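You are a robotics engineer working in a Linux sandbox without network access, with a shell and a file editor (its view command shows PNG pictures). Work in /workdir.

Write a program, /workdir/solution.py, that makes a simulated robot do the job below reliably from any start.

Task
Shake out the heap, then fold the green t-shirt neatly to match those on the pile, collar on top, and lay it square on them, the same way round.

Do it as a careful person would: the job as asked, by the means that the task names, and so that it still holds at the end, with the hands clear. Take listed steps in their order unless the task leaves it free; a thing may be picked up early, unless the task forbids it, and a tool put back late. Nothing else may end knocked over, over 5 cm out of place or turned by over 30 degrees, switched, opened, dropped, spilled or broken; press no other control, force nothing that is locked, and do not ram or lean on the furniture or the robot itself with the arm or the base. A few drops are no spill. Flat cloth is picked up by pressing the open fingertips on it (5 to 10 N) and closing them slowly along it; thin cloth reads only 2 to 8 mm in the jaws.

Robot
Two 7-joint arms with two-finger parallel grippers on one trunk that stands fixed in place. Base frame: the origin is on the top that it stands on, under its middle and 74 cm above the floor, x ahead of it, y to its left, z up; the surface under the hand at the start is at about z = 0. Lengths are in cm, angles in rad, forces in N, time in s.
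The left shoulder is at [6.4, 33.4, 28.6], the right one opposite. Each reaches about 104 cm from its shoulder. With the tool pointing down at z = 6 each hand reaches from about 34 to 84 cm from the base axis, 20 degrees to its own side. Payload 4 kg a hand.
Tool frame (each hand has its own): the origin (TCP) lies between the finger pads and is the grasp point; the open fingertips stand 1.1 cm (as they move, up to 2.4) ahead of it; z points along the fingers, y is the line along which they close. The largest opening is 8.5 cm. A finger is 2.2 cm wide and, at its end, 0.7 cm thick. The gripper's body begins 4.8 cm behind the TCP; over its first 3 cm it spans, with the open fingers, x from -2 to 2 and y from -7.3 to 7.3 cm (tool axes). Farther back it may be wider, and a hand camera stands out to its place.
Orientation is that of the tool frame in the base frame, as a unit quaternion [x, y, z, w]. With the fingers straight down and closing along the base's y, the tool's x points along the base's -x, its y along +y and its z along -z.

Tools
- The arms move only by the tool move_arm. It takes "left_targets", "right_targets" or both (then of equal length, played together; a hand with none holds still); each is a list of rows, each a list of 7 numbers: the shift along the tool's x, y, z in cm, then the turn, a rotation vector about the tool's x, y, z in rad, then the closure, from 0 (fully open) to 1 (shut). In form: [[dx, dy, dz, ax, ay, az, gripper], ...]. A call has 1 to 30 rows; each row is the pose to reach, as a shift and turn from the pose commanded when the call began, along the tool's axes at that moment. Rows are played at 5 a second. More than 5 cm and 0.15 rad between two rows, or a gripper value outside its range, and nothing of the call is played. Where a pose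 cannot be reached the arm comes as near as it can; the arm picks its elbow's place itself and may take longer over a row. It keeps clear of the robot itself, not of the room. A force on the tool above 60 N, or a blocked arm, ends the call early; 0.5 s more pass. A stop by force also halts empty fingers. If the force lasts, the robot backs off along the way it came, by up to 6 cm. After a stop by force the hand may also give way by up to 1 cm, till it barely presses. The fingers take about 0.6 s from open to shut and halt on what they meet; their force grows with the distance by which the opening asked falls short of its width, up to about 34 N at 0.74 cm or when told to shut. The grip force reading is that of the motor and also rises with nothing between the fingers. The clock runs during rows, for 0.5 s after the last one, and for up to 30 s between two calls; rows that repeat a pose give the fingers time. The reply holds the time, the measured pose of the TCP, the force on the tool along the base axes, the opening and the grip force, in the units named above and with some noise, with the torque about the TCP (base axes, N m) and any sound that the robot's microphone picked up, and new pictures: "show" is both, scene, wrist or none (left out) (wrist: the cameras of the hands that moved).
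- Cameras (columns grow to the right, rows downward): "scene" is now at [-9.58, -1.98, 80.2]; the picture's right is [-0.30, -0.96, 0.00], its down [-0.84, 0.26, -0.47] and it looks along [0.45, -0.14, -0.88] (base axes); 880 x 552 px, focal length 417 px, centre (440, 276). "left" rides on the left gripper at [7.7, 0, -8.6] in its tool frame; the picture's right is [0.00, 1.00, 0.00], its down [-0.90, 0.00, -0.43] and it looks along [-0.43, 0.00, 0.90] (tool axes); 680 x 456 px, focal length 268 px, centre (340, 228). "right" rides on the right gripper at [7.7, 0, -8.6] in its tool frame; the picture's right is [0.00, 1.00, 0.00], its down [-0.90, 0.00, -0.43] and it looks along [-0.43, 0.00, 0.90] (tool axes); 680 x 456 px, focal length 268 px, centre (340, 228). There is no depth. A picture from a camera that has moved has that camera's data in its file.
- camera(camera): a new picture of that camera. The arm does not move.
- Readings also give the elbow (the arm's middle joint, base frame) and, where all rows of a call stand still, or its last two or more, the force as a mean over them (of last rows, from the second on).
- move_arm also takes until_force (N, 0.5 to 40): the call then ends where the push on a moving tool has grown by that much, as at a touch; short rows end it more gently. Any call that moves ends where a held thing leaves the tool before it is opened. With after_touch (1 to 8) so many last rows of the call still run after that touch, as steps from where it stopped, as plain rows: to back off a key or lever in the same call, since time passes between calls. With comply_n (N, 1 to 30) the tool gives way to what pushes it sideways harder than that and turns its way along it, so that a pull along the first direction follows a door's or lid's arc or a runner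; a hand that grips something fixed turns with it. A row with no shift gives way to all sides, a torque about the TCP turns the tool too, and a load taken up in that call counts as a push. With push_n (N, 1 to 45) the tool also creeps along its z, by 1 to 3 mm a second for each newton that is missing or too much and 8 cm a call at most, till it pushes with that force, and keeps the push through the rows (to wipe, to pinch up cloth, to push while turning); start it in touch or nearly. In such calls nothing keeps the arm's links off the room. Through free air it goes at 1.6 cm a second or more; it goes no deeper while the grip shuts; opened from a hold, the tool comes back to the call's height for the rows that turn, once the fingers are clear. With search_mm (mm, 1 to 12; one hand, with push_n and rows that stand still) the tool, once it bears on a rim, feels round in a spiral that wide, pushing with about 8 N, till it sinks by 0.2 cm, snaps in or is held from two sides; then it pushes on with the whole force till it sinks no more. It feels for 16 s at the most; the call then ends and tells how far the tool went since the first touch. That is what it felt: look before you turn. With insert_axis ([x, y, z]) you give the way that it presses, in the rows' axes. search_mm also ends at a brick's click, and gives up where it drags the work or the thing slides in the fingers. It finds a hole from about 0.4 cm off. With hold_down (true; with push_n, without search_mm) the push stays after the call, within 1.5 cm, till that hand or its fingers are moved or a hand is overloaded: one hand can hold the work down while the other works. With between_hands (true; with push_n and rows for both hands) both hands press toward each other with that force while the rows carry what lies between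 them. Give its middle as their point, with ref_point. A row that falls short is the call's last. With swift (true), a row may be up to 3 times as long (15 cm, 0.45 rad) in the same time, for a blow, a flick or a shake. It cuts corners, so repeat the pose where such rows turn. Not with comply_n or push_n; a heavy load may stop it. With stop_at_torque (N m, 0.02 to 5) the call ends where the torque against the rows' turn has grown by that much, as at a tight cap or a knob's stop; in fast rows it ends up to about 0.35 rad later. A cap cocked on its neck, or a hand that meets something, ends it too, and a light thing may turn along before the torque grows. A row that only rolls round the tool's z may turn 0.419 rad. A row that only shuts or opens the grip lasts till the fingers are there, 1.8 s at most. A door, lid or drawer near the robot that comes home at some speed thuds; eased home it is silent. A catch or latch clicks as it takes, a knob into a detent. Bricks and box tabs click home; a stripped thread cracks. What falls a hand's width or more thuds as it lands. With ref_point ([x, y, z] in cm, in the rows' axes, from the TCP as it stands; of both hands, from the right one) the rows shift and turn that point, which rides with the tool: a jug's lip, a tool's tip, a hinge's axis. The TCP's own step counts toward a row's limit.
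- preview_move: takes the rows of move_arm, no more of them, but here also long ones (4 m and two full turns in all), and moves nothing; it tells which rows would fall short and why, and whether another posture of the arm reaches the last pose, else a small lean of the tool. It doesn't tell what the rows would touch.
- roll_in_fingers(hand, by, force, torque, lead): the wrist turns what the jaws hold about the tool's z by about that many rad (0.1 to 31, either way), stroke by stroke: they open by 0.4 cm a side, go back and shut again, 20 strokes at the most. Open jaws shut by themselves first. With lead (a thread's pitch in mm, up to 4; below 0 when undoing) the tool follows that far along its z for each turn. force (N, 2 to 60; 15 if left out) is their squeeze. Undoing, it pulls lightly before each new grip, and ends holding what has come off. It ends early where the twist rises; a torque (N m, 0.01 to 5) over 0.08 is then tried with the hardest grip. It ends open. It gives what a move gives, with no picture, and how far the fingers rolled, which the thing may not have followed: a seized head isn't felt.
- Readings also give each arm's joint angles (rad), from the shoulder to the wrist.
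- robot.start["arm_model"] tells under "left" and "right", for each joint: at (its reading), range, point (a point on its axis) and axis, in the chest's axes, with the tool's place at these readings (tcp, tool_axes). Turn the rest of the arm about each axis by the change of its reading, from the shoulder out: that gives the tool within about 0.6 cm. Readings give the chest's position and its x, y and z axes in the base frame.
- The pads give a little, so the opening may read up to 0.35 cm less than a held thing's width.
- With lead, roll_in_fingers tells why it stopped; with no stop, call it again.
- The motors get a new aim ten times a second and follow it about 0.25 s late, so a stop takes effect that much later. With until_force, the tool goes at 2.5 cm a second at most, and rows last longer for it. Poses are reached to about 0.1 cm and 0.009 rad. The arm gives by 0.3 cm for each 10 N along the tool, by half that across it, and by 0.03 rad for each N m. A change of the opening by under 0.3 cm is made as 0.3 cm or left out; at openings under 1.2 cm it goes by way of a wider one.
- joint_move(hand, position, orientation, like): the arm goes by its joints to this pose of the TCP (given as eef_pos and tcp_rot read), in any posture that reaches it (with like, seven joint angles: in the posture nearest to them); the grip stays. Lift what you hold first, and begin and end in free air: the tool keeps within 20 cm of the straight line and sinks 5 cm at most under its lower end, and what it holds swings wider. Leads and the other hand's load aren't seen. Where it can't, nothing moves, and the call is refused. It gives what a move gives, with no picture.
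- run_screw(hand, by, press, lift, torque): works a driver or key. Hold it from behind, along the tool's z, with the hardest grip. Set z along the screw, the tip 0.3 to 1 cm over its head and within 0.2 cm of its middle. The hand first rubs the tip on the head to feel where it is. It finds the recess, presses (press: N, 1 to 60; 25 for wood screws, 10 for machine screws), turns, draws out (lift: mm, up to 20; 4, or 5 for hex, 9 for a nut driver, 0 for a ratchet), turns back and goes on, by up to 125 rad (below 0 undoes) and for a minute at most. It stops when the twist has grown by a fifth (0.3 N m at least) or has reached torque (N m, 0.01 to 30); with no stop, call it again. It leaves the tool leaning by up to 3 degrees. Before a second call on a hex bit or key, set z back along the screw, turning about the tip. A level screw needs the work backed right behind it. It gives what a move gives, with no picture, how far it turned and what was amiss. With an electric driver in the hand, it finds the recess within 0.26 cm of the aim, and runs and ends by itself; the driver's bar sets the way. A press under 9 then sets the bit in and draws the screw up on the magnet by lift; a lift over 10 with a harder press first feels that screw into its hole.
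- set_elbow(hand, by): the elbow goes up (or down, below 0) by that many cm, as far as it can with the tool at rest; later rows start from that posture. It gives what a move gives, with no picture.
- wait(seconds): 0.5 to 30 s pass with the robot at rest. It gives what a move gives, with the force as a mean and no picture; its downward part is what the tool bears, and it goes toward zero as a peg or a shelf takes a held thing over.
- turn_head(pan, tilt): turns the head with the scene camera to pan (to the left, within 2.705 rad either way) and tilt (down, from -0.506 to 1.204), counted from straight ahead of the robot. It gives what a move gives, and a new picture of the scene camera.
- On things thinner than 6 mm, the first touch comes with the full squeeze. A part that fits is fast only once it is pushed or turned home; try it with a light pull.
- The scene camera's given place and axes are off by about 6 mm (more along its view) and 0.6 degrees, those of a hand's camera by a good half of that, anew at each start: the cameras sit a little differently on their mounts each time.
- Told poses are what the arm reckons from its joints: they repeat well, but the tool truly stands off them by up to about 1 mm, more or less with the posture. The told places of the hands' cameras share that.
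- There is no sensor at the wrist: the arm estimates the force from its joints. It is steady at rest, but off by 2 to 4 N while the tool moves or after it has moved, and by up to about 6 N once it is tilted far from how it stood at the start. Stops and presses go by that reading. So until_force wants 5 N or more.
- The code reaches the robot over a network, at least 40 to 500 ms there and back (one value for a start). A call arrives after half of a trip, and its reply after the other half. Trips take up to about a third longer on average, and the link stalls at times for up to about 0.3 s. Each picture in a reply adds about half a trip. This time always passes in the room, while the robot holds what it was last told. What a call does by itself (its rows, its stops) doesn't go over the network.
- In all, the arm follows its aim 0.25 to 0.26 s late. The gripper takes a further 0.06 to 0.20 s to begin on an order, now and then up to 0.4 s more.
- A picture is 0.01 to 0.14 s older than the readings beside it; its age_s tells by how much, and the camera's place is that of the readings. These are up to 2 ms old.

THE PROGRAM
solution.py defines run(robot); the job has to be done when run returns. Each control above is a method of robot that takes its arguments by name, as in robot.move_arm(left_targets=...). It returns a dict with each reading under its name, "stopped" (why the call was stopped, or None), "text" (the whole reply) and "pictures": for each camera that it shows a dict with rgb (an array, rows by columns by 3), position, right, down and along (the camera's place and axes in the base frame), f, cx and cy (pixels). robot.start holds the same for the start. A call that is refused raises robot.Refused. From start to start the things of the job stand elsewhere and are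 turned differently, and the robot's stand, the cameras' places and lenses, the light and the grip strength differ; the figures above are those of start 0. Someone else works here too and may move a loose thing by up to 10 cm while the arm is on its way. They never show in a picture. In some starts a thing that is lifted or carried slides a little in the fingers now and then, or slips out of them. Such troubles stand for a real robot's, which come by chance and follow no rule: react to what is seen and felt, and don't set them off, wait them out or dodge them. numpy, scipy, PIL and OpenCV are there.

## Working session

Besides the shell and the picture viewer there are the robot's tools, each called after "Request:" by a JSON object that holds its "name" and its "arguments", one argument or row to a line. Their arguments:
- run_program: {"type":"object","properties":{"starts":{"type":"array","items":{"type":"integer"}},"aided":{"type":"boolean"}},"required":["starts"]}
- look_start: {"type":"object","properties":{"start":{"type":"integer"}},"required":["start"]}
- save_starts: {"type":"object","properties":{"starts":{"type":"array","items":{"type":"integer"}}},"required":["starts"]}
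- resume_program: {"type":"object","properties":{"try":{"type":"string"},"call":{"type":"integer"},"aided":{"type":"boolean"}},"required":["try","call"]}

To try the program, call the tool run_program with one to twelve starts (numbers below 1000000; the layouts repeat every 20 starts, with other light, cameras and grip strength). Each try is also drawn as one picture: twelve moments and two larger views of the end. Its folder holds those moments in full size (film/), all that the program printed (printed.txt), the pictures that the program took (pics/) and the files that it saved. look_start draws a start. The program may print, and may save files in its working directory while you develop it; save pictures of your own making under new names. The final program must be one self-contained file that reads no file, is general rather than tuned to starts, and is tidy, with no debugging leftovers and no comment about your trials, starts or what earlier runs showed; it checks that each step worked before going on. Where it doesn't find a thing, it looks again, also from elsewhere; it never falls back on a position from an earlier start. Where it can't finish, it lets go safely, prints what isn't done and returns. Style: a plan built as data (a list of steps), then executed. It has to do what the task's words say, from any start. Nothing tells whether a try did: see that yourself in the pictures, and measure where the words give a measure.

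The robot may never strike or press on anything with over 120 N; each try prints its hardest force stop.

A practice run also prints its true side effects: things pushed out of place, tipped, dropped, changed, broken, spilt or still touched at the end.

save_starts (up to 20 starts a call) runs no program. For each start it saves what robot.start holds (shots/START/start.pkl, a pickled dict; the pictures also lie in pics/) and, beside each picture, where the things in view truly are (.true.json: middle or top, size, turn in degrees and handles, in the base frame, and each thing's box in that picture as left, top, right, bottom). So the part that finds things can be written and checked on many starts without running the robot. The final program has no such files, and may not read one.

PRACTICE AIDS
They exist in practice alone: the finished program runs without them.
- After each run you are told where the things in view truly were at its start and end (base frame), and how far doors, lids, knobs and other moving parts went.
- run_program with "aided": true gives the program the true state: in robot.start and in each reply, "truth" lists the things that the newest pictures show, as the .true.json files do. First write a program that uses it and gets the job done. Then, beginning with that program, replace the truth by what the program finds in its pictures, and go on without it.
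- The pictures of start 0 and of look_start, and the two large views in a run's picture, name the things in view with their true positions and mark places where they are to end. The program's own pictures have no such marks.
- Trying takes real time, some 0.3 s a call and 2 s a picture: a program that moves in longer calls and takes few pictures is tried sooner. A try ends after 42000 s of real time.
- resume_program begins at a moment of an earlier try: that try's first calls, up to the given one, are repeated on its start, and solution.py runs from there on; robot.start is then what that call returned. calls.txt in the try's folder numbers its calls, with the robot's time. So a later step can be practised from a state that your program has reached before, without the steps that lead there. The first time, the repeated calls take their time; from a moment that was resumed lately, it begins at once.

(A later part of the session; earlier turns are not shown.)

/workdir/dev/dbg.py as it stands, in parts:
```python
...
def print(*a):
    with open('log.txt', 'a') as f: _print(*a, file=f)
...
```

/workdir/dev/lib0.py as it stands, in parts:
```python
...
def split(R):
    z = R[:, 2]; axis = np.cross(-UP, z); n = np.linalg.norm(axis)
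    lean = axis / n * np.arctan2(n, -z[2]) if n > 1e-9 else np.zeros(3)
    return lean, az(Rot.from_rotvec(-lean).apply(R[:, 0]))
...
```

View /workdir/pics/a.png

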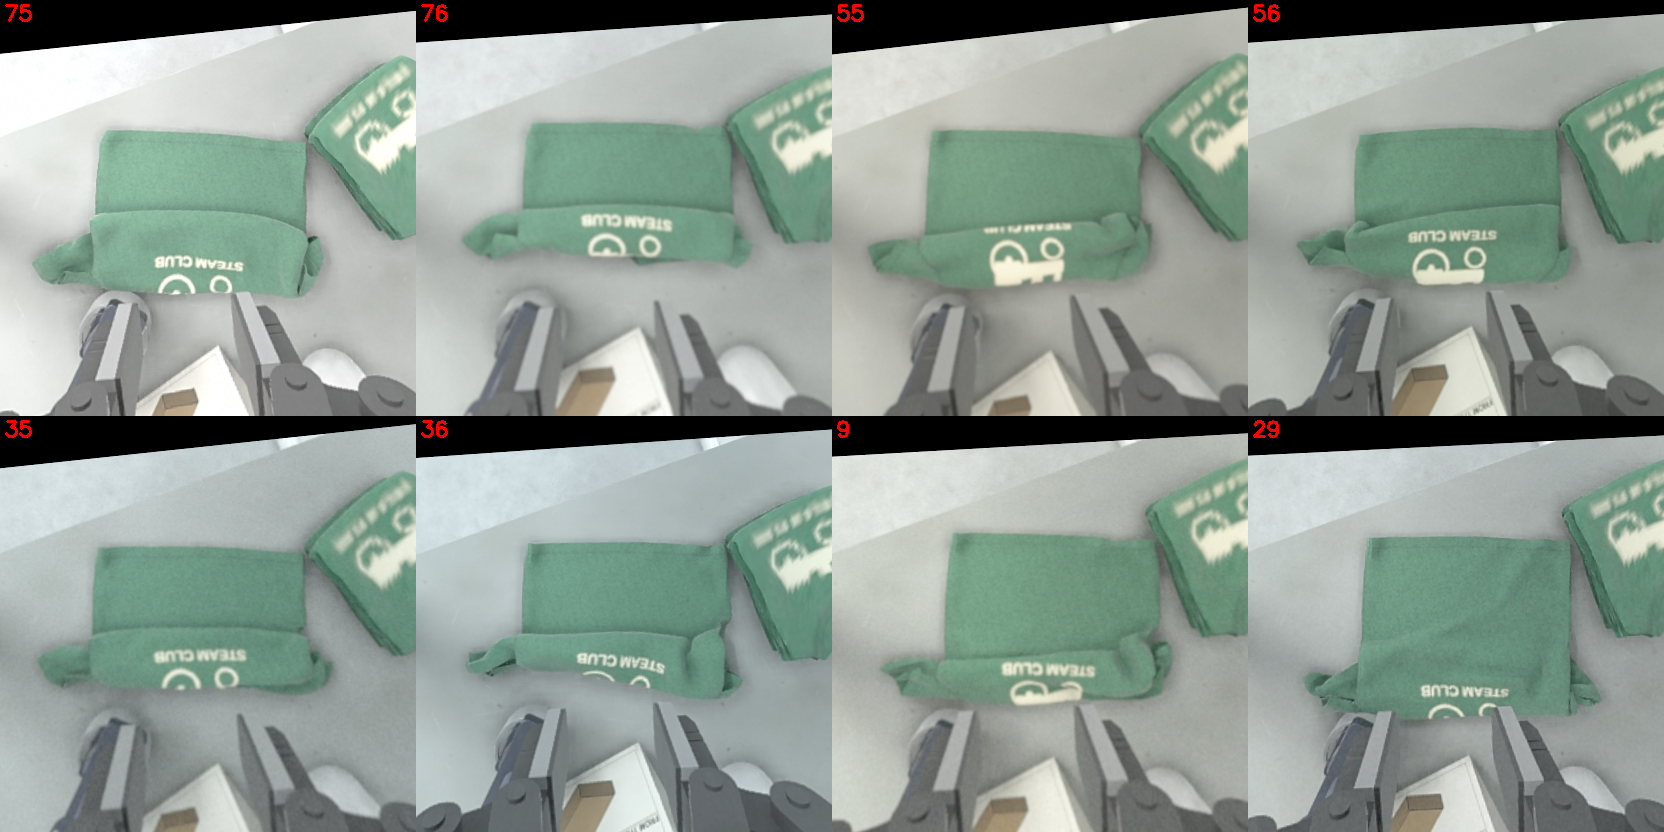

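View /workdir/runs/026_start29/film.png

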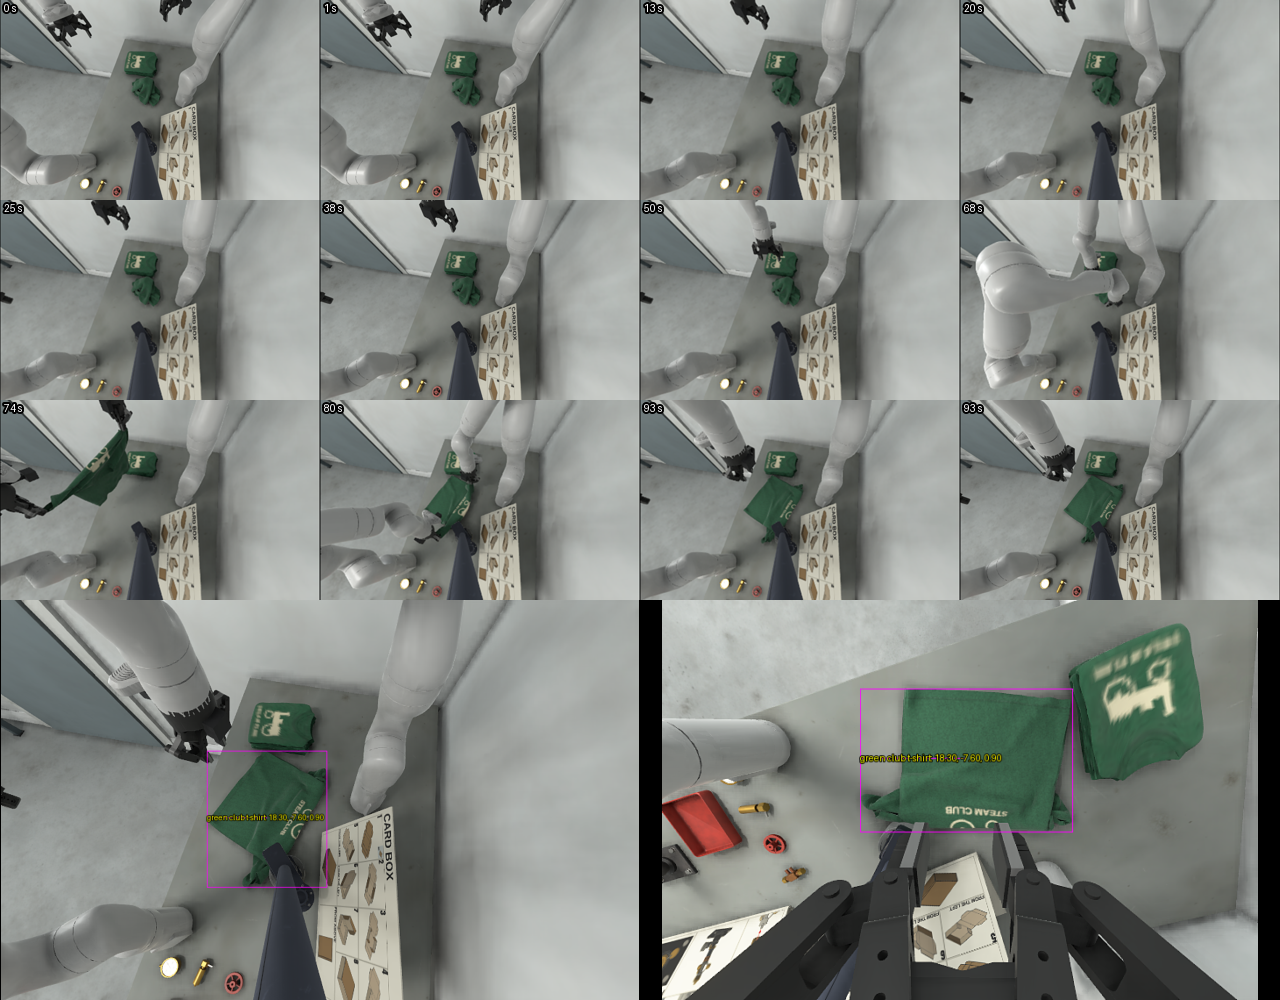

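```bash
cd /workdir/dev; cat c1.py c2.py c3.py c4.py | diff - /workdir/solution.py && echo same; python3 -c "import ast;ast.parse(open('/workdir/solution.py').read())"; wc /workdir/solution.py; python3 -m pyflakes /workdir/solution.py 2>&1 | head; diff final_024.py /workdir/solution.py
```

```text
same
  894  5508 46136 /workdir/solution.py
python3.13: No module named pyflakes
307a308,312
>     def covers(self, spot, margin):
>         """Whether the spot lies that far inside the outline."""
>         to_cloth, to_rim = (np.linalg.norm(points - spot, axis=1).min() for points in (self.points, self.outline))
>         return to_cloth < CELL and to_rim > margin
> 
608,610c613,616
<     def fit_in(self, hand, end, outward_lean=8.0):
<         """The pose for pinching an end of the heap that keeps the hand off the pile and the mast."""
<         def choice(turn, lean):
---
>     def fit_in(self, hand, heap, end, outward_lean=8.0):
>         """The pose for pinching an end of the heap that keeps the hand off the pile and the mast.
>         Where the pile crowds that end, the pinch moves along the sleeve."""
>         def choice(spot, turn, lean):
613c619
<             pose = Pose(level(end.origin), yaw, -lean * heading(outward)).in_reach(hand, True)
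---
>             pose = Pose(level(spot), yaw, -lean * heading(outward)).in_reach(hand, True)
617c623,627
<             return cost, pose
---
>             return cost + span(spot, end.origin) / 4, pose
> 
>         def best(spots):
>             options = [choice(spot, turn, lean) for spot in spots for turn in range(-90, 91, 10) for lean in range(-24, 21, 4)]
>             return min(options, key=lambda option: option[0])[1]
619,620c629,633
<         options = [choice(turn, lean) for turn in range(-90, 91, 10) for lean in range(-24, 21, 4)]
<         return min(options, key=lambda option: option[0])[1]
---
>         pose = best([end.origin])
>         if self.pile.distance(approach(pose)).min() < 0.7:
>             spots = [end.at(-1.0, aside) for aside in (-1.4, 0, 1.4)]
>             pose = best([end.origin] + [spot for spot in spots if heap.covers(spot, 0.9)])
>         return pose
730,732c743,746
<         ends = heap_ends(largest(self.look(spot, -135), spot, 35, self.pile), self.laid_along)
<         left = self.fit_in("left", ends[0])
<         right = self.fit_in("right", ends[1], 8 + max(0.0, left.lean @ heading(ends[0].angle)) / 2)
---
>         heap = largest(self.look(spot, -135), spot, 35, self.pile)
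>         ends = heap_ends(heap, self.laid_along)
>         left = self.fit_in("left", heap, ends[0])
>         right = self.fit_in("right", heap, ends[1], 8 + max(0.0, left.lean @ heading(ends[0].angle)) / 2)
```

```bash
cd /workdir; nproc; uptime; ls -d */ | head -20; d=$(ls -d tries runs 2>/dev/null | head -1); echo $d; python3 - <<'E'
import glob,os,time,collections,re
g=collections.defaultdict(list)
for p in glob.glob('/workdir/*/0[0-9][0-9]*'):
    if os.path.isdir(p):
        ts=[os.path.getmtime(os.path.join(r,f)) for r,_,fs in os.walk(p) for f in fs]
        if ts: g[os.path.basename(p)[:3]].append((os.path.basename(p),min(ts),max(ts)))
f=lambda t:time.strftime('%d %H:%M',time.gmtime(t))
for k in sorted(g):
    v=g[k]; print(k,len(v),f(min(x[1] for x in v)),f(max(x[2] for x in v)),[ (round((x[2]-x[1])/60)) for x in v])
for k in ('023','024','026'):
    for x in sorted(g[k],key=lambda x:x[2]): print(x[0],f(x[1]),f(x[2]))
E
```

```text
2
 07:57:52 up 1 day, 21:58,  0 users,  load average: 0.00, 0.00, 0.00
__pycache__/
dev/
pics/
runs/
shots/
start0/
runs
002 1 01 00:00 30 13:16 [29977276]
003 3 01 00:00 30 13:58 [29977319, 29977316, 29977317]
004 12 01 00:00 30 14:26 [29977342, 29977337, 29977342, 29977346, 29977343, 29977346, 29977339, 29977346, 29977339, 29977340, 29977338, 29977342]
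005 12 01 00:00 30 16:40 [29977464, 29977450, 29977448, 29977446, 29977432, 29977466, 29977442, 29977444, 29977461, 29977480, 29977440, 29977444]
006 10 01 00:00 30 18:45 [29977605, 29977605, 29977604, 29977606, 29977605, 29977605, 29977605, 29977604, 29977604, 29977604]
007 10 01 00:00 30 18:49 [29977609, 29977609, 29977608, 29977608, 29977608, 29977608, 29977608, 29977608, 29977609, 29977609]
008 12 01 00:00 30 21:48 [29977781, 29977782, 29977775, 29977784, 29977784, 29977781, 29977772, 29977778, 29977774, 29977776, 29977788, 29977786]
009 12 01 00:00 30 23:15 [29977865, 29977871, 29977870, 29977875, 29977865, 29977865, 29977872, 29977871, 29977872, 29977869, 29977873, 29977873]
010 1 01 00:00 01 00:00 [0]
011 12 01 00:00 31 00:51 [29977955, 29977952, 29977968, 29977960, 29977958, 29977965, 29977955, 29977960, 29977958, 29977972, 29977968, 29977956]
012 12 01 00:00 31 02:38 [29978072, 29978059, 29978044, 29978073, 29978071, 29978058, 29978078, 29978010, 29978052, 29978046, 29978046, 29978060]
013 12 01 00:00 31 05:23 [29978161, 29978201, 29978167, 29978161, 29978173, 29978164, 29978244, 29978161, 29978163, 29978169, 29978167, 29978155]
014 1 01 00:00 31 07:53 [29978394]
015 1 01 00:00 31 10:48 [29978569]
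016 12 01 00:00 31 13:18 [29978685, 29978685, 29978684, 29978686, 29978718, 29978685, 29978684, 29978685, 29978684, 29978679, 29978680, 29978680]
017 10 01 00:00 31 16:13 [29978893, 29978889, 29978888, 29978879, 29978883, 29978894, 29978889, 29978880, 29978891, 29978890]
018 10 01 00:00 31 18:58 [29979017, 29979058, 29979017, 29979042, 29979018, 29979024, 29979037, 29979024, 29979044, 29979024]
019 12 01 00:00 31 21:22 [29979191, 29979182, 29979195, 29979186, 29979182, 29979202, 29979187, 29979166, 29979184, 29979149, 29979182, 29979187]
020 1 01 00:00 31 22:37 [29979277]
021 1 01 00:00 01 00:27 [29979388]
022 1 01 00:00 01 00:41 [29979401]
023 12 01 00:00 01 02:20 [29979500, 29979489, 29979488, 29979488, 29979495, 29979494, 29979493, 29979498, 29979496, 29979494, 29979495, 29979499]
024 12 01 00:00 01 04:37 [29979638, 29979622, 29979635, 29979635, 29979629, 29979638, 29979559, 29979628, 29979633, 29979629, 29979629, 29979632]
026 8 01 00:00 01 05:33 [29979693, 29979692, 29979689, 29979687, 29979689, 29979690, 29979689, 29979693]
023_start504 01 00:00 01 02:07
023_start424 01 00:00 01 02:08
023_start408 01 00:00 01 02:09
023_start428 01 00:00 01 02:12
023_start404 01 00:00 01 02:13
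023_start448 01 00:00 01 02:14
023_start488 01 00:00 01 02:15
023_start464 01 00:00 01 02:15
023_start468 01 00:00 01 02:16
023_start508 01 00:00 01 02:18
023_start444 01 00:00 01 02:19
023_start484 01 00:00 01 02:20
024_start75 01 00:00 01 03:19
024_start73 01 00:00 01 04:22
024_start81 01 00:00 01 04:28
024_start74 01 00:00 01 04:28
024_start77 01 00:00 01 04:29
024_start78 01 00:00 01 04:29
024_start76 01 00:00 01 04:32
024_start80 01 00:00 01 04:33
024_start83 01 00:00 01 04:34
024_start79 01 00:00 01 04:35
024_start72 01 00:00 01 04:37
024_start82 01 00:00 01 04:37
026_start56 01 00:00 01 05:26
026_start76 01 00:00 01 05:28
026_start35 01 00:00 01 05:28
026_start55 01 00:00 01 05:29
026_start75 01 00:00 01 05:30
026_start9 01 00:00 01 05:31
026_start29 01 00:00 01 05:33
026_start36 01 00:00 01 05:33
```

```bash
cd /workdir/runs; ls -la --time-style=full-iso . | head -8; ls -la --time-style=full-iso 024_start73 | head -20; for d in 002* 003* 010* 014* 015* 020* 021* 022* 024_start73 024_start75 026_start9; do echo $d $(stat -c '%w | %y' $d | cut -c6-19,44-58) $(wc -l < $d/calls.txt) $(tail -1 $d/calls.txt | cut -c1-60); done; ls -lt --time-style=full-iso /workdir/dev | awk '{print $6,substr($7,1,8),$9}' | head -70; ls -lt --time-style=full-iso /tmp/bash_jobs.$UID | awk '{print $6,substr($7,1,5)}' | uniq | head -150 | tr '\n' ';'
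```

```text
total 768
drwxr-xr-x 192 agent agent 4096 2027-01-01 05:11:43.679073797 +0000 .
drwxr-xr-x   8 agent agent 4096 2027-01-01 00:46:41.098492571 +0000 ..
drwxr-xr-x   4 agent agent 4096 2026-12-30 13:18:52.471361435 +0000 002_start0
drwxr-xr-x   4 agent agent 4096 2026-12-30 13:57:04.367445202 +0000 003_start1
drwxr-xr-x   4 agent agent 4096 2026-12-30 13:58:44.151448849 +0000 003_start16
drwxr-xr-x   4 agent agent 4096 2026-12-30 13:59:51.987451328 +0000 003_start7
drwxr-xr-x   4 agent agent 4096 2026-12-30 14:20:04.595495648 +0000 004_start0
total 1568
drwxr-xr-x   4 agent agent    4096 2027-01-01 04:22:43.490966336 +0000 .
drwxr-xr-x 192 agent agent    4096 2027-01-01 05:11:43.679073797 +0000 ..
-rw-r--r--   1 agent agent    1342 1970-01-01 00:00:00.000000000 +0000 calls.txt
drwxr-xr-x   2 agent agent    4096 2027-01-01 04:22:43.462966335 +0000 film
-rw-r--r--   1 agent agent 1530454 1970-01-01 00:00:00.000000000 +0000 film.png
drwxr-xr-x   2 agent agent    4096 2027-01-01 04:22:06.071803384 +0000 pics
-rw-r--r--   1 agent agent      35 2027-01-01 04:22:06.094964969 +0000 printed.txt
-rw-r--r--   1 agent agent   45395 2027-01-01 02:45:50.316006966 +0000 solution.py
002_start0 12-30 13:08:4712-30 13:18:52. 6 6 13.4 s turn_head
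003_start1 12-30 13:47:2512-30 13:57:04. 7 7 21.4 s turn_head
003_start16 12-30 13:47:2512-30 13:58:44. 7 7 19.8 s turn_head
003_start7 12-30 13:47:2512-30 13:59:51. 15 15 42.7 s camera
010_start4 12-30 23:35:2912-30 23:35:30.
014_start54 12-31 07:03:4612-31 07:54:06. 68 68 221.6 s camera
015_start48 12-31 09:53:3912-31 10:49:11. 69 69 226.8 s camera
020_start368 12-31 21:57:5612-31 22:37:52. 62 62 209.8 s joint_move
021_start368 01-01 00:23:1301-01 00:29:37. 66 66 217.2 s camera
022_start368 01-01 00:30:2301-01 00:41:54. 72 72 241.1 s camera
024_start73 01-01 02:45:5001-01 04:22:43. 68 68 198.9 s camera
024_start75 01-01 02:45:1401-01 03:19:55. 43 43 116.4 s camera
026_start9 01-01 05:11:1901-01 05:32:08. 30 30 89.3 s camera
  
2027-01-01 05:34:24 k30.py
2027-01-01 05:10:42 r2.py
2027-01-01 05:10:20 log.txt
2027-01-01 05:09:45 cand.py
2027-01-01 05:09:45 c3.py
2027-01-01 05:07:07 k29.py
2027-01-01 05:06:15 k28.py
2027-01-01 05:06:15 c2.py
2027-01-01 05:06:15 c3_024.py
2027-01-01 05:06:15 c2_024.py
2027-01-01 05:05:05 k27.py
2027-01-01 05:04:16 k26.py
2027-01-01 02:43:54 final_024.py
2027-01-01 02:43:25 k25.py
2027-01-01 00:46:41 final_023.py
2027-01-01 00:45:51 k24.py
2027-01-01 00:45:35 k23.py
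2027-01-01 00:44:48 k22.py
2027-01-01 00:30:09 k21.py
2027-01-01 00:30:09 r4.py
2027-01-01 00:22:28 mk4.py
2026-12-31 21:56:27 c3_019.py
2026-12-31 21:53:29 p20.py
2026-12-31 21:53:10 v20.py
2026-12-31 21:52:05 g20.py
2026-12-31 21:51:28 g19.py
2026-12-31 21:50:58 s19.py
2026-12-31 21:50:57 v18.py
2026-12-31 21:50:55 e19.py
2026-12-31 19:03:47 sd.py
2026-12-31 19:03:47 h19.py
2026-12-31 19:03:06 f19.py
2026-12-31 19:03:06 v19.py
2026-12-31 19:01:53 w18.py
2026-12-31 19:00:25 s18.py
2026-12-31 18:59:13 e18.py
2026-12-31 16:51:59 c4_018.py
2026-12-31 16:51:59 c3_018.py
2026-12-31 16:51:59 c2_018.py
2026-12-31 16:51:59 c1_018.py
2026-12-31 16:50:58 reg.py
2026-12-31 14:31:30 dbg.py
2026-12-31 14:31:30 c4_016.py
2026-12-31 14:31:30 c3_016.py
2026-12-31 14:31:30 c2_016.py
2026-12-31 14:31:30 c1_016.py
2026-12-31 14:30:02 c68.py
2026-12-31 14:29:36 ev.py
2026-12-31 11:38:04 final_016.py
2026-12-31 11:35:36 cl3.py
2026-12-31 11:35:06 cl2.py
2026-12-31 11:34:44 cl.py
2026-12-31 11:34:44 c4_013.py
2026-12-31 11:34:44 c3_013.py
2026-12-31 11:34:44 c2_013.py
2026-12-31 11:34:44 c1_013.py
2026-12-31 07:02:17 r3.py
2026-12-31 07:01:12 a13.py
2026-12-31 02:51:31 c1.py
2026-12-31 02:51:31 c4.py
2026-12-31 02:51:31 dbg_012.py
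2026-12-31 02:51:31 r2_012.py
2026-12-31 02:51:31 c4_012.py
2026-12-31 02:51:31 c3_012.py
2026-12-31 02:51:31 c2_012.py
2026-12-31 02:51:31 c1_012.py
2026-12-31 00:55:08 c2_011.py
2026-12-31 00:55:08 c1_011.py
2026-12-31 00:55:08 c3_011.py
 ;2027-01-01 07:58;bash: 010_start4/calls.txt: No such file or directory
tail: cannot open '010_start4/calls.txt' for reading: No such file or directory
```

```bash
cd /workdir/runs; python3 - <<'E'
import glob,os,subprocess,collections,time
g=collections.defaultdict(list)
for p in sorted(glob.glob('0*')):
    b,m=map(int,subprocess.check_output(['stat','-c','%W %Y',p]).split())
    try: n=len(open(p+'/calls.txt').read().splitlines())
    except: n=0
    g[p[:3]].append((round((m-b)/60),n))
for k,v in g.items(): print(k,len(v),sorted(v))
E
cd /workdir/dev; timeout 100 python3 -c "from ev import *; ev('024',[72,73,74,77,78,79,80,81,82,83],{72:(42.8,-28.8,160)})"
```

```text
002 1 [(10, 6)]
003 3 [(10, 7), (11, 7), (12, 15)]
004 12 [(12, 12), (13, 12), (14, 12), (14, 12), (15, 12), (17, 12), (17, 12), (17, 12), (18, 12), (20, 12), (21, 12), (22, 12)]
005 12 [(74, 27), (82, 27), (83, 27), (86, 27), (86, 27), (88, 28), (91, 27), (93, 27), (103, 27), (107, 27), (107, 27), (123, 29)]
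006 10 [(1, 10), (1, 10), (1, 10), (2, 10), (2, 10), (2, 10), (2, 10), (2, 10), (2, 10), (2, 10)]
007 10 [(1, 10), (2, 10), (2, 10), (2, 10), (2, 10), (2, 10), (2, 10), (2, 10), (2, 10), (2, 10)]
008 12 [(61, 74), (64, 73), (66, 72), (67, 68), (67, 84), (69, 86), (70, 74), (71, 86), (72, 85), (73, 73), (75, 86), (78, 74)]
009 12 [(56, 66), (57, 65), (58, 65), (61, 66), (62, 66), (63, 66), (63, 66), (64, 65), (64, 65), (64, 66), (64, 66), (67, 66)]
010 1 [(0, 0)]
011 12 [(55, 71), (58, 70), (58, 71), (60, 71), (62, 70), (62, 71), (63, 71), (63, 78), (69, 71), (71, 73), (72, 70), (75, 72)]
012 12 [(32, 38), (65, 78), (67, 80), (67, 96), (73, 90), (80, 72), (80, 96), (82, 72), (92, 101), (93, 92), (95, 129), (100, 140)]
013 12 [(59, 71), (65, 68), (66, 68), (66, 70), (67, 70), (68, 70), (71, 69), (72, 70), (73, 70), (77, 69), (106, 109), (148, 171)]
014 1 [(50, 68)]
015 1 [(56, 69)]
016 12 [(61, 68), (61, 68), (62, 68), (65, 68), (65, 68), (65, 68), (66, 68), (66, 68), (66, 69), (67, 68), (67, 68), (100, 98)]
017 10 [(86, 69), (86, 69), (91, 69), (94, 69), (96, 69), (96, 70), (97, 70), (98, 69), (100, 69), (101, 69)]
018 10 [(83, 70), (84, 70), (84, 70), (90, 70), (91, 70), (92, 70), (103, 70), (109, 70), (111, 70), (125, 70)]
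019 12 [(82, 70), (99, 72), (115, 72), (116, 70), (116, 70), (118, 72), (120, 70), (120, 72), (121, 72), (125, 81), (129, 72), (136, 72)]
020 1 [(40, 62)]
021 1 [(6, 66)]
022 1 [(12, 72)]
023 12 [(80, 70), (80, 70), (82, 70), (85, 70), (86, 70), (86, 70), (87, 70), (88, 70), (89, 70), (91, 70), (91, 70), (92, 70)]
024 12 [(35, 43), (97, 68), (103, 68), (104, 68), (104, 68), (104, 68), (107, 70), (108, 68), (110, 68), (111, 68), (113, 68), (113, 68)]
026 8 [(16, 30), (18, 30), (18, 30), (18, 30), (19, 30), (21, 30), (22, 30), (23, 30)]
72 size 21.8x18.3 fold -0.7(max-0.4) collar -0.3(max+0.0) L +0.5(max+0.7) R -1.1(max-0.4) print aside +0.1 turn +2
73 size 21.5x20.3 fold -0.3(max+0.3) collar -1.1(max-0.9) L +0.3(max+0.5) R +1.1(max+1.2) print aside +0.0 turn +0
74 size 22.5x19.4 fold -0.5(max-0.2) collar +0.1(max+0.4) L +0.1(max+0.6) R +0.4(max+0.6) print aside -0.1 turn -0
77 size 21.3x18.8 fold -0.8(max+0.2) collar -0.8(max-0.4) L +0.0(max+0.4) R -0.2(max+0.4) print aside -0.3 turn +2
78 size 22.2x18.3 fold -0.8(max-0.4) collar +0.1(max+0.3) L +0.0(max+0.2) R -0.6(max-0.4) print aside -0.4 turn +1
79 size 21.1x20.2 fold -0.6(max-0.4) collar -1.1(max-1.0) L +0.4(max+0.7) R +0.9(max+1.1) print aside -0.6 turn +4
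80 size 22.3x19.8 fold -0.6(max-0.0) collar +0.1(max+0.3) L +0.2(max+0.4) R +0.7(max+1.0) print aside -0.2 turn -0
81 size 22.4x19.0 fold -0.2(max+0.3) collar -0.3(max+0.0) L +0.1(max+0.4) R -0.0(max+0.3) print aside -0.6 turn +0
82 size 22.2x19.7 fold +0.0(max+0.4) collar -0.7(max-0.3) L -0.2(max+0.2) R +1.0(max+1.7) print aside +0.0 turn -1
83 size 22.0x17.8 fold -0.3(max+0.2) collar -0.5(max-0.1) L -0.0(max+0.2) R -1.1(max-0.7) print aside -0.4 turn -2
saved
```

Request:
{"name": "run_program", "arguments": {
  "starts": [89,95,96]
}}

```text
start 89: the program ran to its end; ended at 355 s after 116 calls; force stops 0; side effects: none; picture: runs/027_start89/film.png
truly, at the start (base frame, cm): green club t-shirt middle [25.0, -17.0, 3.4], its own corners (two of the hem, then the upper outer ends) [[28.7, -9.9, 0.1], [25.8, -16.5, 0.1], [14.1, -15.6, 0.1], [34.3, -16.6, 0.1]], the middle of its top edge [18.2, -23.0, 0.8], 20% lying open; folded green t-shirt middle [43.7, -25.0, 5.2], turned 141.0 degrees; folded green t-shirt middle [43.1, -26.2, 3.1], turned 142.0 degrees; folded green t-shirt middle [43.8, -25.9, 1.0], turned 139.0 degrees
truly, at the end (base frame, cm): green club t-shirt middle [32.5, 0.1, -0.5], its own corners (two of the hem, then the upper outer ends) [[45.7, 3.8, -16.9], [49.7, -14.0, 0.5], [25.2, -16.7, 0.8], [27.6, 14.8, 0.1]], the middle of its top edge [13.6, 1.8, 0.2], 70% lying open
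Could not shake out the heap: too little cloth is in the right hand.
Could not spread the shirt: the hem does not lie open.
Could not spread the shirt: the hem does not lie open.
Could not spread the shirt: the hem does not lie open.
Could not fold it in half: the shoulders do not lie open.
Could not fold it in half: the shoulders do not lie open.
Could not fold it in half: the shoulders do not lie open.
Could not fold it in half: no printed green cloth is in view.
Not done: fold it in half; check the fold; take it by its side; fold its sides under and lay it on the pile; get it square on the pile.

start 95: the program ran to its end; ended at 203 s after 68 calls; force stops 0; side effects: none; picture: runs/027_start95/film.png
truly, at the start (base frame, cm): green club t-shirt middle [25.6, -14.1, 3.4], its own corners (two of the hem, then the upper outer ends) [[28.5, -6.6, 0.1], [26.4, -13.5, 0.1], [14.7, -14.0, 0.1], [34.9, -12.6, 0.1]], the middle of its top edge [19.7, -20.8, 0.8], 20% lying open; folded green t-shirt middle [41.5, -25.8, 5.2], turned 157.0 degrees; folded green t-shirt middle [40.7, -26.5, 3.1], turned 158.0 degrees; folded green t-shirt middle [41.6, -26.3, 1.0], turned 155.0 degrees
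truly, at the end (base frame, cm): green club t-shirt middle [42.8, -25.9, 7.6], its own corners (two of the hem, then the upper outer ends) [[43.3, -34.2, 6.4], [41.6, -35.3, 6.4], [44.5, -27.9, 7.6], [38.2, -26.7, 6.3]], the middle of its top edge [42.2, -36.7, 6.7], 27% lying open; folded green t-shirt middle [43.6, -24.9, 5.2], turned 175.0 degrees; folded green t-shirt middle [40.7, -27.8, 3.1], turned 165.0 degrees; folded green t-shirt middle [41.4, -27.3, 1.0], turned 162.0 degrees
The shirt lies folded on the pile.

start 96: the program ran to its end; ended at 227 s after 68 calls; force stops 0; side effects: none; picture: runs/027_start96/film.png
truly, at the start (base frame, cm): green club t-shirt middle [28.4, -9.5, 3.4], its own corners (two of the hem, then the upper outer ends) [[34.6, -4.3, 0.1], [29.4, -9.3, 0.1], [18.9, -4.1, 0.1], [37.2, -12.6, 0.1]], the middle of its top edge [19.9, -12.5, 0.8], 20% lying open; folded green t-shirt middle [40.4, -26.4, 5.2], turned 143.0 degrees; folded green t-shirt middle [39.9, -27.7, 3.1], turned 144.0 degrees; folded green t-shirt middle [40.6, -27.5, 1.0], turned 141.0 degrees
truly, at the end (base frame, cm): green club t-shirt middle [40.9, -26.0, 7.5], its own corners (two of the hem, then the upper outer ends) [[36.7, -32.9, 6.4], [34.8, -32.6, 6.6], [42.3, -29.7, 7.7], [36.7, -24.5, 6.3]], the middle of its top edge [33.9, -34.7, 6.4], 27% lying open; folded green t-shirt middle [40.4, -26.9, 5.2], turned 141.0 degrees; folded green t-shirt middle [39.9, -27.7, 3.1], turned 144.0 degrees; folded green t-shirt middle [40.6, -27.5, 1.0], turned 141.0 degrees
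The shirt lies folded on the pile.
```

```bash
cd /workdir/runs; for p in 027*; do stat -c '%n %w %y' $p; done; cd /workdir/dev; timeout 100 python3 -c "from ev import *; ev('027',[95,96],{95:(43.6,-24.9,175),96:(40.4,-26.9,141)})"; cat /workdir/runs/027_start89/calls.txt | head -120 | tr '\n' ';'; ls /workdir/runs/027_start89/pics
```

```text
027_start89 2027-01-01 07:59:53.991442590 +0000 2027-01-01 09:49:30.127682942 +0000
027_start95 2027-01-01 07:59:53.767442582 +0000 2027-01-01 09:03:13.863581472 +0000
027_start96 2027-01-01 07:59:52.051442519 +0000 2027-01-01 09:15:58.867609433 +0000
95 size 23.6x18.9 fold -0.9(max-0.7) collar +1.6(max+1.9) L +0.8(max+1.9) R -0.7(max-0.5) print aside -0.2 turn +3
96 size 22.4x19.1 fold +0.3(max+1.4) collar -0.7(max-0.3) L +0.1(max+0.4) R +0.0(max+0.3) print aside -0.9 turn +5
saved
1 1.1 s turn_head;2 7.1 s joint_move;3 11.0 s joint_move;4 11.1 s camera;5 12.8 s joint_move;6 13.0 s camera;7 17.6 s joint_move;8 17.8 s camera;9 22.3 s joint_move;10 22.5 s camera;11 25.1 s move_arm;12 27.6 s move_arm;13 29.5 s move_arm;14 31.2 s joint_move;15 31.4 s camera;16 32.6 s turn_head;17 36.7 s joint_move;18 36.9 s camera;19 41.4 s joint_move;20 49.2 s joint_move;21 50.2 s move_arm;22 58.6 s move_arm;23 62.1 s move_arm;24 63.9 s move_arm;25 68.5 s move_arm;26 70.4 s move_arm;27 71.8 s move_arm;28 73.0 s turn_head;29 81.0 s joint_move;30 84.8 s joint_move;31 84.9 s camera;32 89.5 s joint_move;33 101.8 s move_arm;34 103.3 s move_arm;35 111.5 s move_arm;36 114.5 s move_arm;37 116.6 s move_arm;38 119.3 s move_arm;39 122.9 s move_arm;40 125.9 s move_arm;41 128.6 s joint_move;42 132.5 s joint_move;43 132.7 s camera;44 132.9 s camera;45 134.2 s turn_head;46 140.4 s joint_move;47 140.6 s camera;48 147.8 s joint_move;49 151.9 s joint_move;50 153.5 s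 move_arm;51 162.5 s move_arm;52 165.0 s move_arm;53 167.3 s move_arm;54 170.0 s move_arm;55 173.4 s move_arm;56 175.8 s move_arm;57 179.6 s joint_move;58 184.4 s joint_move;59 184.5 s camera;60 185.8 s turn_head;61 192.1 s joint_move;62 192.2 s camera;63 199.3 s joint_move;64 204.0 s joint_move;65 205.6 s move_arm;66 209.8 s move_arm;67 212.8 s move_arm;68 215.3 s move_arm;69 218.0 s move_arm;70 221.5 s move_arm;71 223.8 s move_arm;72 227.3 s joint_move;73 231.1 s joint_move;74 231.2 s camera;75 236.3 s joint_move;76 239.2 s joint_move;77 240.8 s move_arm;78 249.9 s move_arm;79 253.6 s move_arm;80 255.6 s move_arm;81 258.0 s move_arm;82 261.5 s move_arm;83 263.7 s move_arm;84 266.8 s joint_move;85 272.0 s joint_move;86 272.2 s camera;87 272.4 s camera;88 272.7 s camera;89 274.0 s turn_head;90 280.9 s joint_move;91 281.1 s camera;92 286.0 s joint_move;93 288.6 s joint_move;94 289.6 s move_arm;95 294.3 s move_arm;96 296.7 s move_arm;97 300.4 s move_arm;98 303.1 s move_arm;99 306.6 s move_arm;100 309.1 s move_arm;101 312.0 s joint_move;102 315.7 s joint_move;103 315.8 s camera;104 320.0 s joint_move;105 322.6 s joint_move;106 324.2 s move_arm;107 332.5 s move_arm;108 335.4 s move_arm;109 336.6 s move_arm;110 339.0 s move_arm;111 343.7 s move_arm;112 346.5 s move_arm;113 349.6 s joint_move;114 354.9 s joint_move;115 355.1 s camera;000_left.json
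000_left.png
000_right.json
000_right.png
000_scene.json
000_scene.png
001_scene.json
001_scene.png
005_right.json
005_right.png
008_right.json
008_right.png
010_right.json
010_right.png
013_right.json
013_right.png
019_right.json
019_right.png
020_scene.json
020_scene.png
022_right.json
022_right.png
037_scene.json
037_scene.png
041_right.json
041_right.png
060_right.json
060_right.png
061_right.json
061_right.png
062_scene.json
062_scene.png
064_right.json
064_right.png
080_right.json
080_right.png
081_scene.json
081_scene.png
083_right.json
083_right.png
098_right.json
098_right.png
113_right.json
113_right.png
114_right.json
114_right.png
115_right.json
115_right.png
116_scene.json
116_scene.png
118_right.json
118_right.png
132_right.json
132_right.png
146_right.json
146_right.png
```

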